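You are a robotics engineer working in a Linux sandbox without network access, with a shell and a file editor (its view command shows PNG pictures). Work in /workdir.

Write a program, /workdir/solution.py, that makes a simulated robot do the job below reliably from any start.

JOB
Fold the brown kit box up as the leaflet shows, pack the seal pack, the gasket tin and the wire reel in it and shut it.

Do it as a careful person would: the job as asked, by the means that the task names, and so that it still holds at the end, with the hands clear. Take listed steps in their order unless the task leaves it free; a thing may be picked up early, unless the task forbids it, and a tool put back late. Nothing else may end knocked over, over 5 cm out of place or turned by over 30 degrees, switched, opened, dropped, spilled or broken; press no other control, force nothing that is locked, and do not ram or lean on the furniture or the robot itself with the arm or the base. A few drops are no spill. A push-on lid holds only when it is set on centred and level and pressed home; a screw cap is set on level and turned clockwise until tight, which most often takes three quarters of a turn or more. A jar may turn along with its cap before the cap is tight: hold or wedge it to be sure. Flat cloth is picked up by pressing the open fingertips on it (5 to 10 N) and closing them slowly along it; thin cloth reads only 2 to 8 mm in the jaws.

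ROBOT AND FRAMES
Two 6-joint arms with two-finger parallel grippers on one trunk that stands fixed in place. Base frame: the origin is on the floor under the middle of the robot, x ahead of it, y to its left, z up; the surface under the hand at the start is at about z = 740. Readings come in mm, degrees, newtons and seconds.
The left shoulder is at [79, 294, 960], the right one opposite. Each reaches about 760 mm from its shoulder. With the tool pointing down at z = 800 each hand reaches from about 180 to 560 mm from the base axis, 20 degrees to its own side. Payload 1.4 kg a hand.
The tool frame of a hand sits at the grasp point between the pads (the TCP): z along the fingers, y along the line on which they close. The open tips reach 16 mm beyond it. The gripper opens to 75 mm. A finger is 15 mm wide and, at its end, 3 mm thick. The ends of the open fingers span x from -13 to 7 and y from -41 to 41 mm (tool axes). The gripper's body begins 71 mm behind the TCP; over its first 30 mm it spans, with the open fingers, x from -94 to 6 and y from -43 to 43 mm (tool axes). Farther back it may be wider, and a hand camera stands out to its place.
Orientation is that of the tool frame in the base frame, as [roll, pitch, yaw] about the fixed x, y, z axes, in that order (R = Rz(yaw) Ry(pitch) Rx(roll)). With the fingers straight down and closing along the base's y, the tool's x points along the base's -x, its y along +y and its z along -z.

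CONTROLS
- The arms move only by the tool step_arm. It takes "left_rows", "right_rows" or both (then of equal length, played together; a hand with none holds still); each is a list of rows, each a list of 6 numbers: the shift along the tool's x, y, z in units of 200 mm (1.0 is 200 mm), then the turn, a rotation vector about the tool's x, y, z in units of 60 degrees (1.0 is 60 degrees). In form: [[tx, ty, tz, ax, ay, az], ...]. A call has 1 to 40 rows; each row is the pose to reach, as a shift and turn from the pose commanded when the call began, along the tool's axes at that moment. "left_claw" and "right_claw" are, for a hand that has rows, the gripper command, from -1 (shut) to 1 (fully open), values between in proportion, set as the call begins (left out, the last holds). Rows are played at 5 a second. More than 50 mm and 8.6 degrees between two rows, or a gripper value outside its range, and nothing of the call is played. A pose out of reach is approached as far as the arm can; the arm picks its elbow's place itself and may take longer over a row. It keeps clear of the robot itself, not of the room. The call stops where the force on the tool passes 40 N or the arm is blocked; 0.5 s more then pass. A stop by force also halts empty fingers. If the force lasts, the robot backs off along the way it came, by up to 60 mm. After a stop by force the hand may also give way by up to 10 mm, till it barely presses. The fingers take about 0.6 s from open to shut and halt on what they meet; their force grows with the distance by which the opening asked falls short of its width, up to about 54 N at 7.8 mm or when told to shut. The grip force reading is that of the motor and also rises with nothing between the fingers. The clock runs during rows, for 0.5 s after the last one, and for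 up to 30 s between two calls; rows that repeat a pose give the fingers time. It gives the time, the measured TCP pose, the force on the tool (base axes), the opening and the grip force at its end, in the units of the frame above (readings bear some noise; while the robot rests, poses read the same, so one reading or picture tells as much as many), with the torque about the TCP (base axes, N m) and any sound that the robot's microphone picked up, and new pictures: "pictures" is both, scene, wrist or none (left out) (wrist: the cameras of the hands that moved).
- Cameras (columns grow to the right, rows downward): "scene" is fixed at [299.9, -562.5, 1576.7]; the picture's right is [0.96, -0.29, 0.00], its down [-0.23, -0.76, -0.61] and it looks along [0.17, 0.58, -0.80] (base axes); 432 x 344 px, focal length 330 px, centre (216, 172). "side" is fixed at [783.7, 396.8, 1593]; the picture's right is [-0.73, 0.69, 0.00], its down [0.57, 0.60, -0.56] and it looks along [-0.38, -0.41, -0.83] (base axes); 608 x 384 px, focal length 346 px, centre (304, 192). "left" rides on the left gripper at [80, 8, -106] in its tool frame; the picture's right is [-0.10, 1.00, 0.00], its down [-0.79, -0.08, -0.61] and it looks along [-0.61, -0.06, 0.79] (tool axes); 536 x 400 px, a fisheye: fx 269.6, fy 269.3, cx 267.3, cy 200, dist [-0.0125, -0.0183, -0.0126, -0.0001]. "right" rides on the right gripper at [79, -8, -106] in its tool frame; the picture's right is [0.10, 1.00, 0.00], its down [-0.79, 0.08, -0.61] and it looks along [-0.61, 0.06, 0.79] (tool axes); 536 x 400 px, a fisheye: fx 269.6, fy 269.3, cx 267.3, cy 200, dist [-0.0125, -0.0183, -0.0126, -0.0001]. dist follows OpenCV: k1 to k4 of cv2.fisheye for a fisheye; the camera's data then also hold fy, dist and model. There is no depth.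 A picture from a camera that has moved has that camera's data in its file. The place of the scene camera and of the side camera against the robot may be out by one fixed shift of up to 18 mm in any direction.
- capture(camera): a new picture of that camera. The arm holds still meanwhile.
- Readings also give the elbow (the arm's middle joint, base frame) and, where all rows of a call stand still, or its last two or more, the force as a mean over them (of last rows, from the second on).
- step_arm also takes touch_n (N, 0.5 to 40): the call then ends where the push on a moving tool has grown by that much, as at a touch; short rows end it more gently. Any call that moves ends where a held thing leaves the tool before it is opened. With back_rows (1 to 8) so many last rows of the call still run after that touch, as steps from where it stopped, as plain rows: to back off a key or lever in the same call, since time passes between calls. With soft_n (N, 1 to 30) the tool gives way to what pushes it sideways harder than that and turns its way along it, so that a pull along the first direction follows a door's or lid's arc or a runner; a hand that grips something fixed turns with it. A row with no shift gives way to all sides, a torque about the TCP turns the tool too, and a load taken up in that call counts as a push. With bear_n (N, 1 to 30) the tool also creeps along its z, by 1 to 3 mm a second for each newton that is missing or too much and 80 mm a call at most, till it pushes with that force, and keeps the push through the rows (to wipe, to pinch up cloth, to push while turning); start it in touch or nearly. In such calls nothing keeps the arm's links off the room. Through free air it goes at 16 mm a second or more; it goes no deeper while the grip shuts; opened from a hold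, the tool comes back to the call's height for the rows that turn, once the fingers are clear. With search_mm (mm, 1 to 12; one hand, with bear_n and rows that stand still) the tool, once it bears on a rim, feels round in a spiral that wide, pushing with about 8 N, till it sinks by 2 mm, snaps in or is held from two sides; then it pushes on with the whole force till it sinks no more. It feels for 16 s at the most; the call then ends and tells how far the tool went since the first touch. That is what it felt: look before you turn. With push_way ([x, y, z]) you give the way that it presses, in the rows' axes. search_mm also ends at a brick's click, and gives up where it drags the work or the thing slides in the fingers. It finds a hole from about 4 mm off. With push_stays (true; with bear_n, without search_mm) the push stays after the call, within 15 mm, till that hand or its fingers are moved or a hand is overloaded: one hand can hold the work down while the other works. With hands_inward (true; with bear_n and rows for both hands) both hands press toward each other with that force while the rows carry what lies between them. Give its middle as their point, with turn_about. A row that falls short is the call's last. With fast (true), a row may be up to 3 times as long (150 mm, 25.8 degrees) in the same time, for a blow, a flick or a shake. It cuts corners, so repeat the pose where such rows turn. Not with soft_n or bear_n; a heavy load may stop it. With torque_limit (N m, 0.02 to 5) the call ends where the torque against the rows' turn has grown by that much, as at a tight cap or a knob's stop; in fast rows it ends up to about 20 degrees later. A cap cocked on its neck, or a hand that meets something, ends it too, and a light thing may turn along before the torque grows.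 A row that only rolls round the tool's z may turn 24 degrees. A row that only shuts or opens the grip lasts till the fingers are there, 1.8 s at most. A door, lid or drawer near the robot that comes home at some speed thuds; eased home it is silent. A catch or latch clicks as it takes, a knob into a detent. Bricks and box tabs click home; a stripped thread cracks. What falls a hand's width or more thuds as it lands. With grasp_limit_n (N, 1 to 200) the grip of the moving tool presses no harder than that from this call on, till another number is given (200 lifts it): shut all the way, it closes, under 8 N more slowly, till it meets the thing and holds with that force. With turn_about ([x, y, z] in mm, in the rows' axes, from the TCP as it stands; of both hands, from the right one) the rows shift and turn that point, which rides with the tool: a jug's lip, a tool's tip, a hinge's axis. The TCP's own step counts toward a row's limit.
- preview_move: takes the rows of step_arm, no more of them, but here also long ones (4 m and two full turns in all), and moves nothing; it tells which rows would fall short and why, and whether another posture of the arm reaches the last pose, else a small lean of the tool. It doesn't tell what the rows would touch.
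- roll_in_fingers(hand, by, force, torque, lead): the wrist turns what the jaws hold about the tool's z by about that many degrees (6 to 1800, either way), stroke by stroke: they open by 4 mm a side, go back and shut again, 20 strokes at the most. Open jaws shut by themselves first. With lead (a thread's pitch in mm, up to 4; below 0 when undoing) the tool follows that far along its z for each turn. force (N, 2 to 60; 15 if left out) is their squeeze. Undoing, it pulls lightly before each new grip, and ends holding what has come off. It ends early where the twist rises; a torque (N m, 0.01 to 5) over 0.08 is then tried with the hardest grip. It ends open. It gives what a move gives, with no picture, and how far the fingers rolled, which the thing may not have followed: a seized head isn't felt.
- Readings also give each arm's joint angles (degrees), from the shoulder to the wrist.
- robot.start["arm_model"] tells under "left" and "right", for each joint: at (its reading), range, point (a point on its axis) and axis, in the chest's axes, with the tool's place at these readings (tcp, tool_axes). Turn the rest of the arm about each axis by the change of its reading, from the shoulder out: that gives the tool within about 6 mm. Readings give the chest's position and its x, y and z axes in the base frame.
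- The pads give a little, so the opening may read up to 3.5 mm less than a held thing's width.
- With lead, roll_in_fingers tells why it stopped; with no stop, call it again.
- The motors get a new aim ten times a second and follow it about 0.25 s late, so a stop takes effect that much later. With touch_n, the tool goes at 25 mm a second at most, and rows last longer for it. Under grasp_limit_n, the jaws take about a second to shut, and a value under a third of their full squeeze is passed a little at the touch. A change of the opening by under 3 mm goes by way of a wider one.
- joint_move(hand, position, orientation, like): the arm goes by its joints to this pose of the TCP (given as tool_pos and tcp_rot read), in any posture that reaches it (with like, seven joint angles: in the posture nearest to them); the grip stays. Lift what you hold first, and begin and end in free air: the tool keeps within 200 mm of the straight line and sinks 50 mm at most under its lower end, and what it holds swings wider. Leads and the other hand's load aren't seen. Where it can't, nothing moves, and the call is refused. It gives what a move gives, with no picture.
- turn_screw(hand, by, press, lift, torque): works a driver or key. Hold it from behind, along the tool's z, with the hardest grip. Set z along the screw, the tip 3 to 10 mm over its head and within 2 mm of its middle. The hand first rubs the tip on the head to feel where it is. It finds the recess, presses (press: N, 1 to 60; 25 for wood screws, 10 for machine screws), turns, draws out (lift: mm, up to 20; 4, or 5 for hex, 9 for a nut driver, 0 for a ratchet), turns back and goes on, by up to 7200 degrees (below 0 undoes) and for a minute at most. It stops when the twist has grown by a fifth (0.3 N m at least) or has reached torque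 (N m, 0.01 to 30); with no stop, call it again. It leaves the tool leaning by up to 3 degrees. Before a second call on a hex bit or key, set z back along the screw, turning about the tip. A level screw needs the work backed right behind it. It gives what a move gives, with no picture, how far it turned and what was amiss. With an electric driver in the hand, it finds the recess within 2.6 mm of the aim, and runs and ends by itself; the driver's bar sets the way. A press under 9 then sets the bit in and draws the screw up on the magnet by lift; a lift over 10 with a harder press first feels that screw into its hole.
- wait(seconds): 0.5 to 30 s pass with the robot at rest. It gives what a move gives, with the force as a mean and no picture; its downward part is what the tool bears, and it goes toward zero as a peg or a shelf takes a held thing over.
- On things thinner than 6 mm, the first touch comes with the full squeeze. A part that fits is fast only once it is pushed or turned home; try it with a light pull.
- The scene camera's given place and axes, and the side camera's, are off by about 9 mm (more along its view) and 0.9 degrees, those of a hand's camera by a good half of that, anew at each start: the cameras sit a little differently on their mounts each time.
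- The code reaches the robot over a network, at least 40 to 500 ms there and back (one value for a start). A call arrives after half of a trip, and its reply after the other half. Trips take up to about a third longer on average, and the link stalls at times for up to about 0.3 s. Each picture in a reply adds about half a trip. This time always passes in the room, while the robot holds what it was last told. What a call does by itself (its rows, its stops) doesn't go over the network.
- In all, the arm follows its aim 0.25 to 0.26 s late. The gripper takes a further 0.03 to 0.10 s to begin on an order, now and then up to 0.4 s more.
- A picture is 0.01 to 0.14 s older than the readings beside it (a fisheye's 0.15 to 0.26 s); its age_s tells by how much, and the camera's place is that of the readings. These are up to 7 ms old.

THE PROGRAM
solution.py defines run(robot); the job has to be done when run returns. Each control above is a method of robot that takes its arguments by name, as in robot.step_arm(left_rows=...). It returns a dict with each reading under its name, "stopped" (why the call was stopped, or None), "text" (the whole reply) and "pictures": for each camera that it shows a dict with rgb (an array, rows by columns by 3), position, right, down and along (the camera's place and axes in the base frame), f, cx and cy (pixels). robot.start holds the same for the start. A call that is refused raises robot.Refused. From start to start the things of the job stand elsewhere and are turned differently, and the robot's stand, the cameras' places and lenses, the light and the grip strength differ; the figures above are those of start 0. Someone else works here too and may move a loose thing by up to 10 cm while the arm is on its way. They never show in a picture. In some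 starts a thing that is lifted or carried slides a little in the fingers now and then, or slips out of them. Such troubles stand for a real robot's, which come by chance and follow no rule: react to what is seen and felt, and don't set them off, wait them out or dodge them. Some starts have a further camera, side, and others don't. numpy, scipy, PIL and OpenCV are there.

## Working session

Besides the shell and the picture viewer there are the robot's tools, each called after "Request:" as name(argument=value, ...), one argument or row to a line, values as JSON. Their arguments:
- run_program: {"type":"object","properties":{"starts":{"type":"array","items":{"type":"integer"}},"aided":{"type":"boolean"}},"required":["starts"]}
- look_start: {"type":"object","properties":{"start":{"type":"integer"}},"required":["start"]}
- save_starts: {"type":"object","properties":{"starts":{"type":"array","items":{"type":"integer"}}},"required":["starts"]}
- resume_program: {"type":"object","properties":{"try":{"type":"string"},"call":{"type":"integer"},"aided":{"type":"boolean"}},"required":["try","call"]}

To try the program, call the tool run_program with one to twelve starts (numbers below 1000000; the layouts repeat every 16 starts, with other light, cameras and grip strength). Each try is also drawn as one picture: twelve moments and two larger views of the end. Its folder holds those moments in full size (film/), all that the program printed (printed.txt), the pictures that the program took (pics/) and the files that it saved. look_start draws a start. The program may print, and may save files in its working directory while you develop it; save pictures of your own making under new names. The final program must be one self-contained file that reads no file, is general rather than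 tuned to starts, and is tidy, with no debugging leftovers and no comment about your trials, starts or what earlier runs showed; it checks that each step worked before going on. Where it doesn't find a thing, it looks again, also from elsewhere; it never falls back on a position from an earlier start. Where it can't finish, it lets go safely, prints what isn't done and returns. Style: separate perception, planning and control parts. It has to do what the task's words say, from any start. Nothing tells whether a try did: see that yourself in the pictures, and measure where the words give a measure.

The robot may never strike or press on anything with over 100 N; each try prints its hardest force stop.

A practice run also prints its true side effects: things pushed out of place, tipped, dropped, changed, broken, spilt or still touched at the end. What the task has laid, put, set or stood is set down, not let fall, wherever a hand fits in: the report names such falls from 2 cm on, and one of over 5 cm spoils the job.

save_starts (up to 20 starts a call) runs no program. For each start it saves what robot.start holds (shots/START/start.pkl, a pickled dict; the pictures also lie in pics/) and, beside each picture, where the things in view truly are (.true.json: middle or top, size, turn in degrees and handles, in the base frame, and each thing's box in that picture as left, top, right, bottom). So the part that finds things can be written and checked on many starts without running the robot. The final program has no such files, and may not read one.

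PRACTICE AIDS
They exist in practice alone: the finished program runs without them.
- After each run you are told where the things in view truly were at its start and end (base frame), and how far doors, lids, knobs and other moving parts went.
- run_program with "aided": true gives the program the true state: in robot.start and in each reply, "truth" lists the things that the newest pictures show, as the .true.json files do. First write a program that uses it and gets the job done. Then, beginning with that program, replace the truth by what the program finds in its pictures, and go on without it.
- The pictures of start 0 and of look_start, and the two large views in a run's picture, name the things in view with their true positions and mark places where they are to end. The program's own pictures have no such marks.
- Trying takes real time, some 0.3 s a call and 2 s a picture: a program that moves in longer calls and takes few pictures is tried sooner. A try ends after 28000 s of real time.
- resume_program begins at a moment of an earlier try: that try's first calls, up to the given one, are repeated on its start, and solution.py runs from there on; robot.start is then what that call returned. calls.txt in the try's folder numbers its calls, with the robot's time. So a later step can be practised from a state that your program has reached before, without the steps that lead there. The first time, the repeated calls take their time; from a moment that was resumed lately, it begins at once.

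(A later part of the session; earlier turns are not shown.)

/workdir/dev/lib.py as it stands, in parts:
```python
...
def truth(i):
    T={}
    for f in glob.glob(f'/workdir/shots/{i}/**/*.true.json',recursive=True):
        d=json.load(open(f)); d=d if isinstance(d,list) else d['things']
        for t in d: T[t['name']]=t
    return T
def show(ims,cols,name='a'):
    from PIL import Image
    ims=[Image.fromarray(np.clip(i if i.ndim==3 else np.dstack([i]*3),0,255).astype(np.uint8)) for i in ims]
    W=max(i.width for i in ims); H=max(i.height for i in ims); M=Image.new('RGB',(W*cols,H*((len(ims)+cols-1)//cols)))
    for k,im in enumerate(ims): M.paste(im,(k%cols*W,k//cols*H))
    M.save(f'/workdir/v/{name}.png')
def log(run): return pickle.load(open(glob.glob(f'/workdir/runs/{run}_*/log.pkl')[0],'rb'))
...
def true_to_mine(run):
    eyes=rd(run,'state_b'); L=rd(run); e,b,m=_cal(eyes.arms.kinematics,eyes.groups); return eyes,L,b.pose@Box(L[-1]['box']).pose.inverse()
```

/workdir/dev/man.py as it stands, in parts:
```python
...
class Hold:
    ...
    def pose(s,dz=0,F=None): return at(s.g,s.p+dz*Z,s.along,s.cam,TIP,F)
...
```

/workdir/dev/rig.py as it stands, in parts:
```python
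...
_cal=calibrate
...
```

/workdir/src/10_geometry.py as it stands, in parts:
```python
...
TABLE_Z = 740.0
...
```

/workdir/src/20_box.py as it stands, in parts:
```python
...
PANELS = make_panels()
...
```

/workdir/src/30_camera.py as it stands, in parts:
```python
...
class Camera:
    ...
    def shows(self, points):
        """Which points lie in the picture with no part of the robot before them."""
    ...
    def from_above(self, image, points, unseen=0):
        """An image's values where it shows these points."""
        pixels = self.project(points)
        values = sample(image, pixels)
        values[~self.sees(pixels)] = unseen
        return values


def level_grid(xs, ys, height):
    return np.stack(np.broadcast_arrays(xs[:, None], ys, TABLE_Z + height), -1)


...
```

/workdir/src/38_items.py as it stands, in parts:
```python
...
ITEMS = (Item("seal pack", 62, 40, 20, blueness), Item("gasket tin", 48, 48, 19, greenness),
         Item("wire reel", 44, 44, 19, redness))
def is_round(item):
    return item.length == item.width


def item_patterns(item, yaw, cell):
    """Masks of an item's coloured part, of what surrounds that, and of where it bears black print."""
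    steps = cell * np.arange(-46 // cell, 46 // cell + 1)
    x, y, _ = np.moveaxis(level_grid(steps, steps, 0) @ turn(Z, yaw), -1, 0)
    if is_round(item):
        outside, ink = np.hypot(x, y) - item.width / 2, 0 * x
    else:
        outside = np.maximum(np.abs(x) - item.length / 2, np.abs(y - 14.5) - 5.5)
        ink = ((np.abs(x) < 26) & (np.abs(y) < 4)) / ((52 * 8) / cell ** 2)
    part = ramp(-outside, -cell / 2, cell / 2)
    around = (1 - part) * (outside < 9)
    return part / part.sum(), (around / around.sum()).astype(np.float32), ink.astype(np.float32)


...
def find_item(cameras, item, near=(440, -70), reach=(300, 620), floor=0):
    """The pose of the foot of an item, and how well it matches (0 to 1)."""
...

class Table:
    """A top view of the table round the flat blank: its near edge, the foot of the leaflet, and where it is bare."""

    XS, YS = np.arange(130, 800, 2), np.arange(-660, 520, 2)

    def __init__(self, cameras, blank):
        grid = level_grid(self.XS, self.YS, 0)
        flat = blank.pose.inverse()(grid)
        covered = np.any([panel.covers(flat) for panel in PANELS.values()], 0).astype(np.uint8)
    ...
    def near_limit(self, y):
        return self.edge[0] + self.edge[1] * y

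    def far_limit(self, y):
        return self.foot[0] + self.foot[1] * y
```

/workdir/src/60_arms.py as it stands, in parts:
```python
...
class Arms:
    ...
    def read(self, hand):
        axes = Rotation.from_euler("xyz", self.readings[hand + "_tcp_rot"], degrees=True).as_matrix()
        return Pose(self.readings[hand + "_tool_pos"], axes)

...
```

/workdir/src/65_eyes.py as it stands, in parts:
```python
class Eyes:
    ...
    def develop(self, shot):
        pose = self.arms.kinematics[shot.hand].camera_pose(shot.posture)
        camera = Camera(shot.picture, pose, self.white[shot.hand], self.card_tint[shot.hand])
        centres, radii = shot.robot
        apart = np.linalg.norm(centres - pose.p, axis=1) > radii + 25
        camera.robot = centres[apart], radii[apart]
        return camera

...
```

```bash
cd /workdir; cat old/rig2.py; ls old runs
```

```text
import pickle, time, base64, io, sys
np.set_printoptions(precision=1, suppress=True, linewidth=170)
TN={'right side':'near side','left side':'far side','right front ear':'near front ear','left front ear':'far front ear','right back ear':'near back ear','left back ear':'far back ear','front wall':'front wall','wall top':'wall top','inner wall':'inner wall','back wall':'back wall','lid':'lid','lid flap':'flap','right lid wing':'near wing','left lid wing':'far wing'}
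AB=dict(zip(TN.values(),'nS fS nFE fFE nBE fBE FW WT IW BW LID FL nW fW'.split()))
class _P(pickle.Pickler):
    def persistent_id(s,o): return ('cls',o.__name__) if isinstance(o,type) and globals().get(o.__name__) is o and o.__module__==__name__ else None
class _U(pickle.Unpickler):
    def persistent_load(s,p): return globals()[p[1]]
def enc(v):
    if isinstance(v,Pose): return ('POSE',v.p,v.R)
    if isinstance(v,Kinematics): return ('KIN',{k:enc(x) for k,x in v.__dict__.items()})
    if isinstance(v,dict): return {k:enc(x) for k,x in v.items() if k!='pictures'}
    return v
def dec(v):
    if isinstance(v,tuple) and v and isinstance(v[0],str):
        if v[0]=='POSE': return Pose(v[1],v[2])
        if v[0]=='KIN': k=Kinematics.__new__(Kinematics); k.__dict__=dec(v[1]); return k
    if isinstance(v,dict): return {k:dec(x) for k,x in v.items()}
    return v
class Rig(Arms):
    def __init__(s,robot):
        s.truth={}; s.calls=0; s.log=[]; s.ang={}; s.note(robot.start); Arms.__init__(s,robot)
    def save(s,name):
        pickle.dump(enc({k:v for k,v in s.__dict__.items() if k not in('robot','log','router','heard')}),open(f'state_{name}.pkl','wb')); print('saved',name,'at call',s.calls)
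    @classmethod
    def load(c,robot,blob):
        s=c.__new__(c); d=dec(pickle.loads(base64.b64decode(blob)))
        if 'kin' in d:
            d['kinematics']={h:dec(('KIN',v)) for h,v in d.pop('kin').items()}; d['commanded']=d.pop('cmd'); d['readings']=d.pop('last'); d['ang']={}
        s.__dict__=d; s.robot=robot; s.log=[]; s.heard=''; s.router=Router(s.kinematics); s.router.avoid_box(s.box,s.ang)
        return s
    def note(s,rep):
        for t in rep.get('truth') or []:
            s.truth[t['name']]=dict(t,call=s.calls)
            if t['name'][14:] in TN: s.ang[TN[t['name'][14:]]]=t['now']
    def call(s,control,**kw):
        s.calls+=1; rep=Arms.call(s,control,**kw); s.note(rep)
        if control!='capture':
            extra=[l[:150] for l in rep['text'].split('\n') if not l.startswith(('left_','right_','chest','clock','left joints','right joints','stops so far','hardest press'))]
            if extra: print('  #',s.calls,extra)
        else:
            c=kw['camera']; s.log.append(dict(call=s.calls,cam=c,pic=rep['pictures'][c],tools={h:enc(s.tool(h)) for h in HANDS},w={h:s.opening(h) for h in HANDS},pose=enc(s.kinematics[c].camera_pose(s.kinematics[c].posture(s.joints(c)))) if c in HANDS else None,truth=dict(s.truth),ang=dict(s.ang),box=enc(getattr(s,'box',None))))
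        return rep
    def dump(s): pickle.dump(s.log,open('log.pkl','wb'))
    def st(s,h,pt=(3,0,16)):
        T=s.box.inverse()@s.tool(h)
        return f"{h[0]} tip{T(pt)} F{s.box.R.T@np.array(s.readings[h+'_contact_force'])}"
    def angles(s):
        b=s.truth['brown kit box']; out=[]
        for k,v in TN.items():
            t=s.truth.get('brown kit box '+k)
            if t and abs(t['now'])>1.4 and (t['call']>=s.peeked and abs(t['now']-getattr(s,'shown',{}).get(v,0))>.9): out.append(f"{AB[v]}={t['now']:.0f}"); s.shown=dict(getattr(s,'shown',{}),**{v:t['now']})
        return ' '.join(out)+f" box{b['centre'][0]:.0f},{b['centre'][1]:.0f},{b['yaw']%360-180:.0f}"+(f" t{b['tilt']}" if b['tilt'] else '')
    def peek(s,label='',cams=('side',)):
        s.peeked=s.calls+1
        for c in cams: s.look(c)
        print(f'[{s.calls}]',label,s.angles()); s.router.avoid_box(s.box,s.ang)
def at(g,tip,along,side,pt=(3,0,16),F=None):
    R=tool_axes(along,side); T=g.box@Pose(np.array(tip,float)-R@np.array(pt,float),R)
    return T if F is None else Push(T,g.box.R@np.array(F,float))
def tbox(g):
    b=g.truth['brown kit box']; return table_pose(b['centre'][0],b['centre'][1],b['yaw']%360-180)
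def truth_bw(g):
    t=g.truth.get('brown kit box lid')
    b=g.truth.get('brown kit box back wall')
    if not t or (b and b['call']>=t['call']): return
    c=tbox(g).inverse()(t['centre']); g.ang['back wall']=min(np.arange(-5,100,.5),key=lambda b: np.linalg.norm(panel_pose('lid',{'back wall':b,'lid':t['now']})((0,-207,1.5))-c))
def held(g,h):
    print('grip',g.opening(h),end=' ')
    if g.opening(h)<1: g.dump(); raise SystemExit('missed')
def retruth(g): g.box=g.off@tbox(g); truth_bw(g); g.router.avoid_box(g.box,g.ang)
def setoff(g): g.off=g.box@tbox(g).inverse()
old:
35_flat.py
a1.py
a2.py
a3.py
base.py
cam.py
e1.py
e2.py
flat.py
kin.py
man.py
rig1.py
rig2.py

runs:
002_start12
003_start12
003_start4
004_start12
005_start12
006_start12
007_start12
008_start12
009_start12
010_start12
011_start12
012_start12
013_start12
014_start12
015_start12
016_start12
017_start12
018_start12
019_start12
020_start12
021_start12
022_start12
023_start12
024_start12
025_start12
026_start12
027_start12
028_start12
029_start12
030_start12
031_start12
032_start12
033_start12
034_start12
035_start12
036_start12
037_start12
038_start12
039_start12
040_start12
041_start12
042_start12
043_start12
044_start12
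045_start12
046_start12
047_start12
048_start12
049_start12
050_start12
051_start12
052_start12
053_start12
054_start1
054_start11
054_start15
054_start6
```

View /workdir/start0/pics/000_side.png

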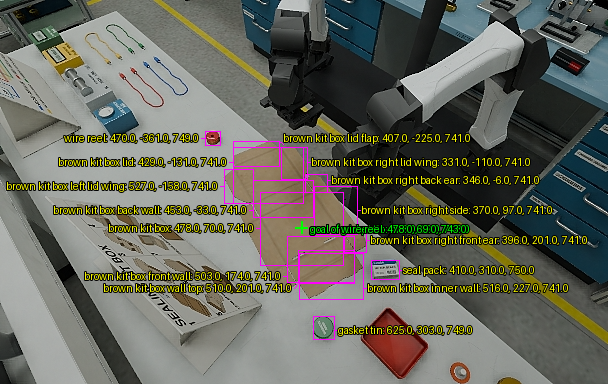

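```bash
cd /workdir; ls runs/054_start1 runs/053_start12 shots; cat runs/053_start12/printed.txt | head -50; cat dev/mont.py dev/pics.py
```

```text
runs/053_start12:
calls.txt
film
film.png
log.pkl
pics
printed.txt
solution.py
state_d.pkl

runs/054_start1:
calls.txt
film
film.png
log.pkl
pics
printed.txt
solution.py
state_a.pkl
state_b.pkl

shots:
0
1
10
11
12
13
14
15
2
3
4
5
6
7
8
9
L [ 1.3 82.8  1.6] R [ -0.9 -94.   33.5] gap 177 eps 21 [-5.2  5.7] [410] wide nBE=92 fBE=93 box426,48,-1
L [ -0.5 115.8  56.2] R [ -1.4 -87.7  33.9] gap 203 eps 22 [-0.4  2.8] [412] ready  box424,56,-1
L [-1.2 87.9 56.7] R [ -1.2 -83.1  35.5] gap 171 eps 24 [-3.8  4.8] [414] 85 LID=62 FL=77 box425,60,-1
L [-0.5 69.8 57. ] R [ -0.7 -82.9  36.3] gap 153 eps 24 [-3.3  5. ] [416] 67 LID=60 FL=105 box425,61,-1
saved d at call 416
L [-0.6 69.3 57.1] R [ -1.5 -85.7  37.5] gap 155 eps 20 [-4.4  8.5] [418] 67 LID=62 FL=108 box425,61,-1
L [-1.  71.4 53.5] R [ -1.7 -86.6  36. ] gap 158 eps 15 [-5.4 13.3] [420] 68 LID=68 FL=110 box425,61,-1
L [-1.9 78.1 50.4] R [ -1.5 -91.2  28.9] gap 169 eps 2 [-3.2 11.4] [422] 72 nBE=89 BW=87 LID=89 FL=100 box425,61,-1
L [-4.1 94.9 66.5] R [ -1.5 -80.8  33.7] gap 176 eps 5 [-0.2 10.6] [425] left off FL=101 box423,80,0 t6
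L [ 0.7 67.4 69.7] R [  -2.4 -108.6   33.7] gap 176 eps -3 [-3.8 12.8] [428] pressed nS=90 nBE=91 BW=91 LID=92 FL=88 box422,74,0
[431] off BW=88 LID=94 FL=85 box422,84,0
[435] wait  box422,84,0
import sys
from PIL import Image
# usage: mont.py out cols scale files... (file may have :x0,y0,x1,y1)
out,cols,sc=sys.argv[1],int(sys.argv[2]),float(sys.argv[3]); ims=[]
for f in sys.argv[4:]:
    f,*c=f.split(':'); im=Image.open(f).convert('RGB')
    if c: im=im.crop(tuple(map(int,c[0].split(','))))
    ims.append(im.resize((int(im.width*sc),int(im.height*sc)),Image.LANCZOS))
W=max(i.width for i in ims); H=max(i.height for i in ims)
M=Image.new('RGB',(W*cols,H*((len(ims)+cols-1)//cols)))
for i,im in enumerate(ims): M.paste(im,((i%cols)*W,(i//cols)*H))
M.save(out)
import sys,pickle,glob
from PIL import Image
# pics.py run cols scale call... (call numbers as printed by the rig)
L={e['call']:e for e in pickle.load(open(glob.glob(f'/workdir/runs/{sys.argv[1]}_*/log.pkl')[0],'rb'))}
cols,sc=int(sys.argv[2]),float(sys.argv[3]); ims=[]
for c in sys.argv[4:]:
    c,*crop=c.split(':'); im=Image.fromarray(L[int(c)]['pic']['rgb']); k=sc
    if L[int(c)]['cam']=='side' and not crop: crop=['150,110,450,340']; k=sc*1.78
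    if crop: im=im.crop(tuple(map(int,crop[0].split(','))))
    ims.append(im.resize((int(im.width*k),int(im.height*k)),Image.LANCZOS))
W=max(i.width for i in ims); H=max(i.height for i in ims)
M=Image.new('RGB',(W*cols,H*((len(ims)+cols-1)//cols)))
for i,im in enumerate(ims): M.paste(im,((i%cols)*W,(i//cols)*H))
M.save('/workdir/v/a.png')
```

```bash
cd /workdir; grep -h "  # " runs/0[2-5]*/printed.txt | sed 's/^ *# [0-9]* //' | sed 's/[0-9.]\+/N/g' | cut -c1-260 | sort | uniq -c | sort -rn | head -20; grep -l "left the tool" runs/*/printed.txt; grep -B2 -A2 "left the tool" runs/04[3-9]*/printed.txt runs/037*/printed.txt | cut -c1-220 | head -40; cat runs/037_start12/printed.txt | cut -c1-200 | tail -14
```

```text
     18 ['hardest press of base, trunk or arm so far: N N']
     13 ['left hand out of reach, approached as far as the arm can: row N (row N: the arm would meet the other arm; short by N mm and N degrees)']
      5 ['the right forearm leant on something, up to N N', 'hardest press of base, trunk or arm so far: N N']
      3 ['right hand out of reach, approached as far as the arm can: row N (row N: the arm would meet the other arm; short by N mm and N degrees)']
      2 ['the right forearm leant on something, up to N N']
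      2 ['the right forearm leant on something, up to N N', 'hardest press of base, trunk or arm so far: N N', 'stopped in row N (right hand): the arm was blocked; the commanded pose is now the measured one']
      2 ['the left forearm leant on something, up to N N']
      2 ['stopped in row N (left hand): the arm was blocked (hand on the other arm); the commanded pose is now the measured one']
      2 ['right hand out of reach, approached as far as the arm can: row N (row N: joint N at its end (N is at the shoulder); short by N mm and N degrees)']
      1 ['the right forearm leant on something, up to N N', 'hardest press of base, trunk or arm so far: N N', 'stopped in row N (right hand): the arm was blocked (forearm on something outside); the commanded pose is now the measured one']
      1 ['stopped in row N (left hand): the held thing left the tool; the commanded pose is now the measured one']
      1 ['left hand out of reach, approached as far as the arm can: row N (row N: the arm would meet the other arm; short by N mm and N degrees)', 'right hand out of reach, approached as far as the arm can: row N (row N: the arm would meet the other arm; short by N mm
      1 ['heard: click, click']
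runs/051_start12/printed.txt
l tip[-0.5 48.3 83.4] F[1.  1.  0.1] [243]  nFE=89 fFE=89 FW=86 WT=42 IW=15 box427,44,2
l tip[-1.  41.1 23.4] F[-0.8 -0.1  2.8] [245]  nS=90 fS=90 nFE=93 fFE=93 FW=90 WT=94 IW=38 box427,44,2
l tip[ 0.1 73.3 23.4] F[-0.  -0.4 -1.6] 20.1 [247] shut nFE=90 fFE=90 FW=89 WT=96 IW=63 box427,44,2
l tip[-0.6 76.1 25.1] F[ 1.5 -1.3  1.9] 8.7 [249] hard nS=88 fS=88 FW=90 WT=71 IW=109 box427,44,2
l tip[-0.4 76.5 25.1] F[-1.2  0.7  0.3] 9.4 [251] soft  box427,44,2
l tip[-0.3 78.2 22.9] F[-0.7  0.1  9.7] 9.4 [253] 10 WT=73 IW=108 box427,44,2
  # 254 ['heard: click, click']
l tip[-0.4 78.4 15.6] F[ 0.7 -1.4 13.5] 9.1 [255] 18 WT=81 IW=100 box427,44,2
l tip[-1.3 79.2  2.5] F[ 1.2 -2.3 16.5] 9.3 [257] 26 IW=99 box427,44,2
[261] free  box427,44,2
[265]   box427,44,2
saved b at call 265
```

```bash
cd /workdir; cat > /tmp/t.py <<'E'
exec(open('/workdir/dev/lib.py').read())
ims=[]
for i in (1,6,11,15):
    eyes,L,M=true_to_mine(f'054_start{i}')
    cams=[eyes.develop(e['shot']) for e in L[:6]]
    e,b,m=_cal(eyes.arms.kinematics,eyes.groups)
    T=Table(cams,b); im=np.dstack([T.bare*200]*3).astype(np.uint8)
    for y in T.YS[::4]:
        for x,c in ((T.near_limit(y),(255,0,0)),(T.far_limit(y),(0,0,255))): cv2.circle(im,(int((y-T.YS[0])/2),int((x-T.XS[0])/2)),1,c,-1)
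    ims.append(im[::-1,::-1])
show(ims,2)
for i in range(16):
    T=truth(i); print(i,' '.join(f"{n[:9]}({t['centre'][0]:.0f},{t['centre'][1]:.0f})" for n,t in T.items() if not n.startswith('brown kit box ') and 'centre' in t and -640<t['centre'][1]<560 and not n.startswith('goal')),round(T['brown kit box']['yaw']%360-180))
E
python3 /tmp/t.py
```

```text
0 brown kit(478,70) seal pack(410,310) gasket ti(625,303) wire reel(470,-361) -14
1 brown kit(488,-76) seal pack(503,232) gasket ti(624,199) wire reel(545,-496) diaphragm(470,525) scrap tra(530,385) -4
2 brown kit(366,74) seal pack(246,334) gasket ti(487,304) wire reel(268,-343) -22
3 brown kit(386,-195) seal pack(330,199) gasket ti(448,172) wire reel(262,-565) -31
4 brown kit(385,93) seal pack(265,358) gasket ti(521,286) wire reel(289,-296) 11
5 brown kit(474,-52) seal pack(512,242) gasket ti(400,180) wire reel(448,-413) diaphragm(470,525) scrap tra(530,385) -23
6 brown kit(422,-48) seal pack(295,268) gasket ti(499,295) wire reel(388,-380) 13
7 brown kit(448,60) seal pack(352,328) gasket ti(470,310) wire reel(490,-326) scrap tra(430,485) 20
8 brown kit(412,-82) seal pack(423,163) gasket ti(561,121) wire reel(429,-482) 6
9 brown kit(459,9) seal pack(366,333) gasket ti(537,332) wire reel(438,-338) -8
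10 brown kit(475,85) seal pack(419,399) gasket ti(545,319) wire reel(525,-344) 18
11 brown kit(325,-53) seal pack(272,235) gasket ti(443,264) wire reel(350,-468) 20
12 brown kit(424,27) seal pack(353,302) gasket ti(560,323) wire reel(328,-395) scrap tra(430,435) 5
13 brown kit(422,47) seal pack(370,352) gasket ti(512,305) wire reel(478,-500) -14
14 brown kit(472,-63) seal pack(557,231) gasket ti(431,255) wire reel(315,-421) -23
15 brown kit(343,107) seal pack(313,372) gasket ti(515,379) wire reel(254,-435) -15
```

View /workdir/v/a.png

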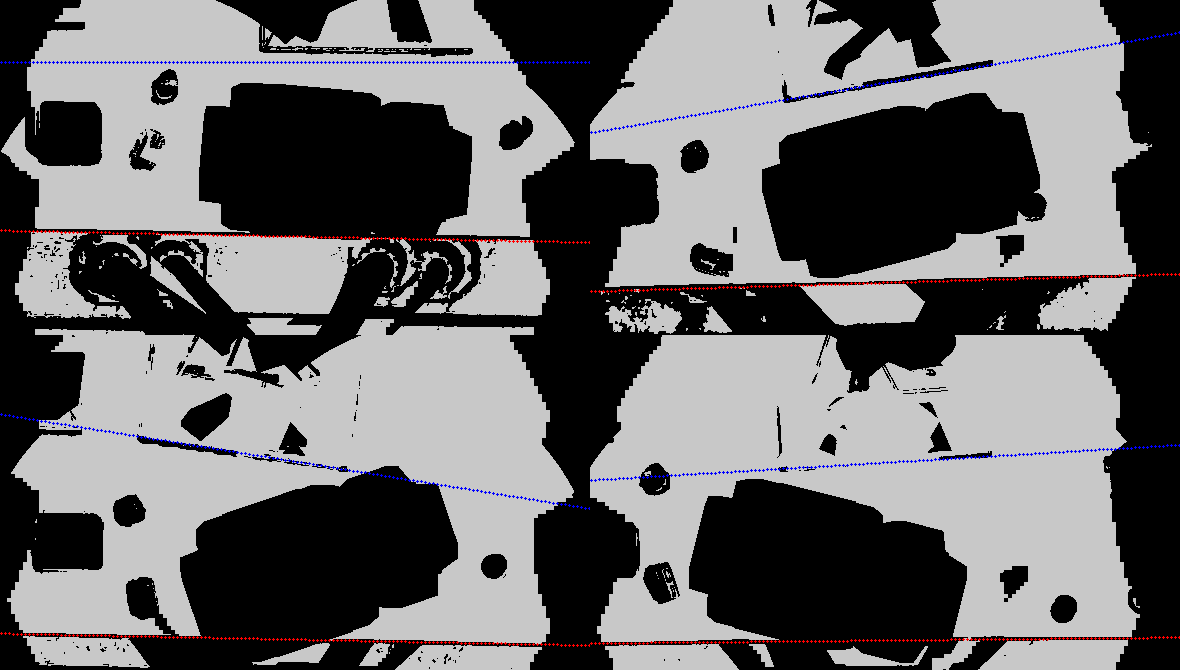

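```bash
cd /workdir; grep -h -o "grip [0-9.]*" runs/04*/printed.txt | sort | uniq -c; grep -h "pinch" -A1 runs/038*/printed.txt | cut -c1-100 | head; grep -h -E "^[0-9]+\.[0-9]+( |$)" runs/027*/printed.txt runs/031*/printed.txt runs/035*/printed.txt | cut -c1-40; cut -c1-170 runs/027_start12/printed.txt | head -30
python3 - <<'E'
import re
s=open('/workdir/src/38_items.py').read()
i=s.index('class Table:')
s=s[:i]+'''class Region:
    """A part of the table top, given as a mask on a grid."""

    CELL = 2
    XS, YS = np.arange(130, 800, CELL), np.arange(-660, 560, CELL)
    GRID = level_grid(XS, YS, 0)

    def __init__(self, mask):
        self.distances = self.CELL * cv2.distanceTransform((mask == 0).astype(np.uint8), cv2.DIST_L2, 5)

    @classmethod
    def cells(cls, points):
        return np.round((np.asarray(points)[..., :2] - cls.GRID[0, 0, :2]) / cls.CELL).astype(np.int32)

    @classmethod
    def inside(cls, polygons):
        mask = np.zeros(cls.GRID.shape[:2], np.uint8)
        for polygon in polygons:
            cv2.fillPoly(mask, [cls.cells(polygon)[:, ::-1]], 1)
        return cls(mask)

    def distance(self, points):
        cells = np.clip(self.cells(points), 0, np.subtract(self.distances.shape, 1))
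        return self.distances[cells[..., 0], cells[..., 1]]


def blank_outlines(pose):
    return [pose(panel.outline) for panel in PANELS.values()]


def find_line(evidence, xs, spans, least):
    """The first line (x at y = 0, slope) across the table that shows evidence over most of one of the spans; or None."""
    evidence = np.nan_to_num(np.fmax.reduce([np.roll(evidence, shift, 0) for shift in (-1, 0, 1)]), nan=np.inf)
    slopes, strengths = np.arange(-0.2, 0.201, 0.01), []
    for low, high in spans:
        columns = np.flatnonzero((Region.YS > low) & (Region.YS < high))
        rows = np.round((xs[:, None, None] + slopes[:, None] * Region.YS[columns] - Region.XS[0]) / Region.CELL).astype(int)
        values = np.sort(evidence[rows.clip(0, len(Region.XS) - 1), columns])
        seen = np.isfinite(values).sum(-1, keepdims=True)
        strengths.append(np.where(seen > 60, np.take_along_axis(values, seen // 4, -1), 0)[..., 0])
    strengths = np.max(strengths, 0)
    strong = np.flatnonzero(strengths.max(1) > least)
    if len(strong) == 0:
        return None
    row, column = np.unravel_index(strengths[strong[0]:strong[0] + 6].argmax(), strengths.shape)
    return xs[strong[0] + row], slopes[column]


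class Table:
    """A top view of the table round the flat blank: its near edge, the foot of the leaflet, and what else is on it."""

    def __init__(self, cameras, blank, places):
        grid = Region.GRID
        open_table = Region.inside(blank_outlines(blank.pose)).distances > 14
        rises, lines, bare = [], [], []
        for camera in cameras:
            logs = np.log(camera.from_above(camera.brightness, grid) + 6)
            shown = cv2.resize(camera.shows(grid[::4, ::4]).astype(np.uint8), logs.shape[::-1], interpolation=cv2.INTER_NEAREST)
            steep = camera.pose.p[2] - TABLE_Z > 0.55 * np.linalg.norm(grid - camera.pose.p, axis=-1)
            unseen = np.where(cv2.erode(shown, np.ones((9, 9), np.uint8)) & steep & open_table, 0, np.nan)
            rises.append(np.roll(logs, -3, 0) - np.roll(logs, 3, 0) + unseen)
            lines.append(cv2.morphologyEx(logs, cv2.MORPH_BLACKHAT, np.ones((9, 1), np.uint8)) + unseen)
            contrast = cv2.morphologyEx(logs, cv2.MORPH_GRADIENT, np.ones((3, 3), np.uint8))
            tint = np.abs(camera.from_above(camera.tints, grid)).max(-1)
            bare.append(((contrast < 0.07) & (tint < 0.13) & (camera.from_above(camera.clear, grid) > 0.5)) + unseen)
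        blank_xs = np.vstack(blank_outlines(blank.pose))[:, 0]
        spans = [(y, y + 220) for y in range(-340, 40, 40)]
        self.edge = find_line(np.fmax.reduce(rises), np.arange(400, 150, -2), [(-550, 400)], 0.1) or (blank["x"] - 130, 0)
        self.foot = find_line(np.fmax.reduce(lines), np.arange(480, 760, 2), spans, 0.06) or (blank_xs.max() + 20, 0)
        bare = np.fmax.reduce(bare)
        within = (grid[..., 0] > self.near_limit(grid[..., 1]) + 10) & (grid[..., 0] < self.far_limit(grid[..., 1]) - 10)
        by_items = np.any([np.linalg.norm(grid - place.p, axis=-1) < radius_of(item) + 16 for item, place in places.items()], 0)
        speck = np.ones((3, 3), np.uint8)
        self.clutter = Region(cv2.morphologyEx(((bare < 0.5) & within & ~by_items).astype(np.uint8), cv2.MORPH_OPEN, speck))
        self.not_bare = Region(cv2.morphologyEx((~(((bare > 0.5) | by_items) & within)).astype(np.uint8), cv2.MORPH_OPEN, speck))

    def near_limit(self, y):
        return self.edge[0] + self.edge[1] * y

    def far_limit(self, y):
        return self.foot[0] + self.foot[1] * y
'''
s=s.replace('''def item_patterns(''','''def radius_of(item):
    return item.width / 2 if is_round(item) else math.hypot(item.length, item.width) / 2


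def item_patterns(''')
open('/workdir/src/38_items.py','w').write(s)
E
cat > /tmp/t.py <<'E'
exec(open('/workdir/dev/lib.py').read())
ims=[]
for i in (1,6,11,15):
    eyes,L,M=true_to_mine(f'054_start{i}')
    cams=[eyes.develop(e['shot']) for e in L[:6]]
    e,b,m=_cal(eyes.arms.kinematics,eyes.groups); t=time.time()
    F={it:find_item(cams,it) for it in ITEMS}; t1=time.time()
    T=Table(cams,b,{it:f[0] for it,f in F.items()}); print(i,T.edge,T.foot,[(round(f[1],2),f[0].p[:2]-M(L[-1]['truth'][it.name]['centre'])[:2]) for it,f in F.items()],round(t1-t,1),round(time.time()-t1,1))
    ims.append(np.dstack([(T.not_bare.distances>0)*200+(T.clutter.distances==0)*255]+[(T.not_bare.distances>0)*200]*2)[::-1,::-1][::2,::2])
show(ims,2)
E
python3 /tmp/t.py
```

```text
      2 grip 0.0
      1 grip 1.9
      1 grip 2.0
2.1 [302] pinch LID=22 nW=27 box428,44,3
[304] 90 LID=18 nW=87 box428,44,3
--
1.9 [316] pinch  box427,43,1
[318] 90 LID=30 fW=89 box429,42,2
2.6 10.8
2.0
1.9
2.2
1.7
2.8
r tip[   0.3 -323.     0.1] F[-0.4 -7.5  3.3]
r tip[   0.1 -322.2   10.9] F[-1.  -7.   0.3]
r tip[  -1.9 -260.5  148.2] F[-1.1 -3.6  1.9] [25]  BW=6 LID=41 FL=4 box424,27,5
[27] off LID=11 box424,27,5
r tip[ -19.4 -222.9  138.6] F[-1.  -0.4 -0.8] [29]  BW=10 LID=34 FL=2 box424,27,5
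2.6 10.8
r tip[ -21.  -129.5  164. ] F[-1.8 -1.7  0.8] [32]  BW=6 LID=84 box424,27,5
r tip[ 137.3 -132.7  187.6] F[-0.   0.7  0.6] [38] roll fS=43 FW=2 BW=11 LID=74 box448,39,5 t44
[40] rest fS=22 BW=10 LID=76 FL=5 box430,38,5 t22
[44] back BW=7 FL=7 box425,47,4 t3
r tip[-163.  -128.3  165.2] F[1.6 0.2 2.1] [49] roll nS=45 BW=9 LID=75 box399,45,4 t45
[51] rest nS=26 BW=7 LID=77 box416,46,4 t26
[55] back nS=24 box429,49,4 t2
r tip[ -23.2 -276.3   19.5] F[0.2 3.8 0.9] [60] down LID=5 FL=39 box426,45,3
[65] free LID=11 FL=17 box426,45,3
saved a at call 65
1 (np.int64(328), np.float64(0.020000000000000184)) (np.int64(676), np.float64(-0.13999999999999996)) [(np.float32(0.78), array([0.5, 0.5])), (np.float32(0.52), array([-1.8,  0.7])), (np.float32(0.79), array([0.7, 1.1]))] 8.6 2.2
6 (np.int64(232), np.float64(-0.02999999999999986)) (np.int64(622), np.float64(-0.19)) [(np.float32(0.55), array([ 6.5, 13. ])), (np.float32(0.72), array([2.4, 2.8])), (np.float32(0.78), array([-1.3,  0.9]))] 7.6 1.5
11 (np.int64(192), np.float64(0.020000000000000184)) (np.int64(556), np.float64(0.1500000000000003)) [(np.float32(0.7), array([-5.3, 29.3])), (np.float32(0.63), array([0.1, 5. ])), (np.float32(0.8), array([-0. , -0.2]))] 6.8 1.9
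15 (np.int64(188), np.float64(-0.009999999999999842)) (np.int64(534), np.float64(-0.10999999999999993)) [(np.float32(0.78), array([-0.2,  0.5])), (np.float32(0.67), array([-1.1,  1.5])), (np.float32(0.76), array([-3.3,  3.3]))] 8.1 2.5
```

```bash
cd /workdir; python3 - <<'E'
s=open('/workdir/src/38_items.py').read()
i=s.index('def find_line'); j=s.index('class Table:')
s=s[:i]+'''def find_line(evidence, xs, spans, least):
    """The first line (x at y = 0, slope) across the table that shows evidence over most of one of the spans; or None."""
    evidence = np.nan_to_num(np.fmax.reduce([np.roll(evidence, shift, 0) for shift in (-1, 0, 1)]), nan=np.inf)
    slopes, lines = np.arange(-0.2, 0.201, 0.01), []
    for low, high in spans:
        columns, middle = np.flatnonzero((Region.YS > low) & (Region.YS < high)), (low + high) / 2
        rows = (xs[:, None, None] + slopes[:, None] * (Region.YS[columns] - middle) - Region.XS[0]) / Region.CELL
        values = np.sort(evidence[np.round(rows).astype(int).clip(0, len(Region.XS) - 1), columns])
        seen = np.isfinite(values).sum(-1, keepdims=True)
        strengths = np.where(seen > 60, np.take_along_axis(values, seen // 4, -1), 0)[..., 0]
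        for first in np.flatnonzero(strengths.max(1) > least)[:1]:
            row, column = np.unravel_index(strengths[first:first + 6].argmax(), strengths.shape)
            lines.append((strengths[first + row, column], xs[first + row] - slopes[column] * middle, slopes[column]))
    if not lines:
        return None
    first = min(lines, key=lambda line: (line[1] - xs[0]) * (xs[1] - xs[0]))
    return max(line for line in lines if abs(line[1] - first[1]) < 35)[1:]


'''+s[j:]
s=s.replace('''    logs = np.log(camera.from_above(camera.brightness, grid) + 6)
    ink =''','''    if is_round(item):
        hue = cv2.morphologyEx(hue, cv2.MORPH_CLOSE, cv2.getStructuringElement(cv2.MORPH_ELLIPSE, (19 // cell | 1,) * 2))
    logs = np.log(camera.from_above(camera.brightness, grid) + 6)
    ink =''')
open('/workdir/src/38_items.py','w').write(s)
E
sed -i 's/print(i,T.edge,T.foot,\[(round(f\[1\],2),/print(i,vec(*T.edge)*(1,100),vec(*T.foot)*(1,100),[(round(float(f[1]),2),/' /tmp/t.py; python3 /tmp/t.py
```

```text
1 [327.5   2. ] [693.7  -1. ] [(0.78, array([0.5, 0.5])), (0.6, array([-1.8,  0.7])), (0.71, array([-2.3, -0.9]))] 7.6 2.1
6 [231.8  -3. ] [621.8 -18. ] [(0.55, array([ 6.5, 13. ])), (0.82, array([2.4, 2.8])), (0.7, array([-4.3, -1.1]))] 6.6 1.9
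11 [193.5   2. ] [558.3  13. ] [(0.7, array([-5.3, 29.3])), (0.72, array([0.1, 5. ])), (0.82, array([-0. , -0.2]))] 7.8 1.9
15 [187.2  -1. ] [538.  -8.] [(0.78, array([-0.2,  0.5])), (0.69, array([-1.1,  1.5])), (0.62, array([-2.3,  2.3]))] 6.5 2.0
```

```bash
cd /workdir; python3 - <<'E'
s=open('/workdir/src/38_items.py').read()
s=s.replace('''    if is_round(item):
        hue = cv2.morphologyEx(hue, cv2.MORPH_CLOSE, cv2.getStructuringElement(cv2.MORPH_ELLIPSE, (19 // cell | 1,) * 2))
''','')
s=s.replace('''    around = (1 - part) * (outside < 9)
''','''    around = (1 - part) * (outside < 9)
    part *= outside > -11
''')
open('/workdir/src/38_items.py','w').write(s)
E
cat >> /tmp/t.py <<'E'
for i in (1,6,11,15):
    eyes,L,M=true_to_mine(f'054_start{i}'); out=[]
    for e,it in zip(L[6:9],(ITEMS[0],ITEMS[2],ITEMS[1])):
        t=L[-1]['truth'][it.name]; c=M(t['centre']); p,sc=find_item([eyes.develop(e['shot'])],it,c[:2],(130,130)); out.append((round(float(sc),2),p.p[:2]-c[:2]))
    print(out)
E
python3 /tmp/t.py
```

```text
1 [327.5   2. ] [693.7  -1. ] [(0.78, array([0.5, 0.5])), (0.59, array([-1.8,  0.7])), (0.78, array([-0.3,  2.1]))] 7.5 2.1
6 [231.8  -3. ] [621.8 -18. ] [(0.55, array([ 6.5, 13. ])), (0.81, array([2.4, 2.8])), (0.8, array([-1.3,  0.9]))] 6.2 1.9
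11 [193.5   2. ] [558.3  13. ] [(0.7, array([-5.3, 29.3])), (0.71, array([0.1, 4. ])), (0.81, array([-0. , -0.2]))] 7.0 1.8
15 [187.2  -1. ] [538.  -8.] [(0.78, array([-0.2,  0.5])), (0.69, array([-1.1,  1.5])), (0.76, array([-3.3,  3.3]))] 6.5 1.8
[(0.82, array([0.5, 0.5])), (0.82, array([ 2.7, -1.9])), (0.61, array([-0.8,  2.7]))]
[(0.84, array([3.5, 1. ])), (0.81, array([-1.3, -0.1])), (0.88, array([2.4, 0.8]))]
[(0.83, array([ 1.7, -0.7])), (0.78, array([-0. , -0.2])), (0.81, array([2.1, 3. ]))]
[(0.83, array([-0.2,  0.5])), (0.83, array([-4.3,  3.3])), (0.73, array([-0.1, -0.5]))]
```

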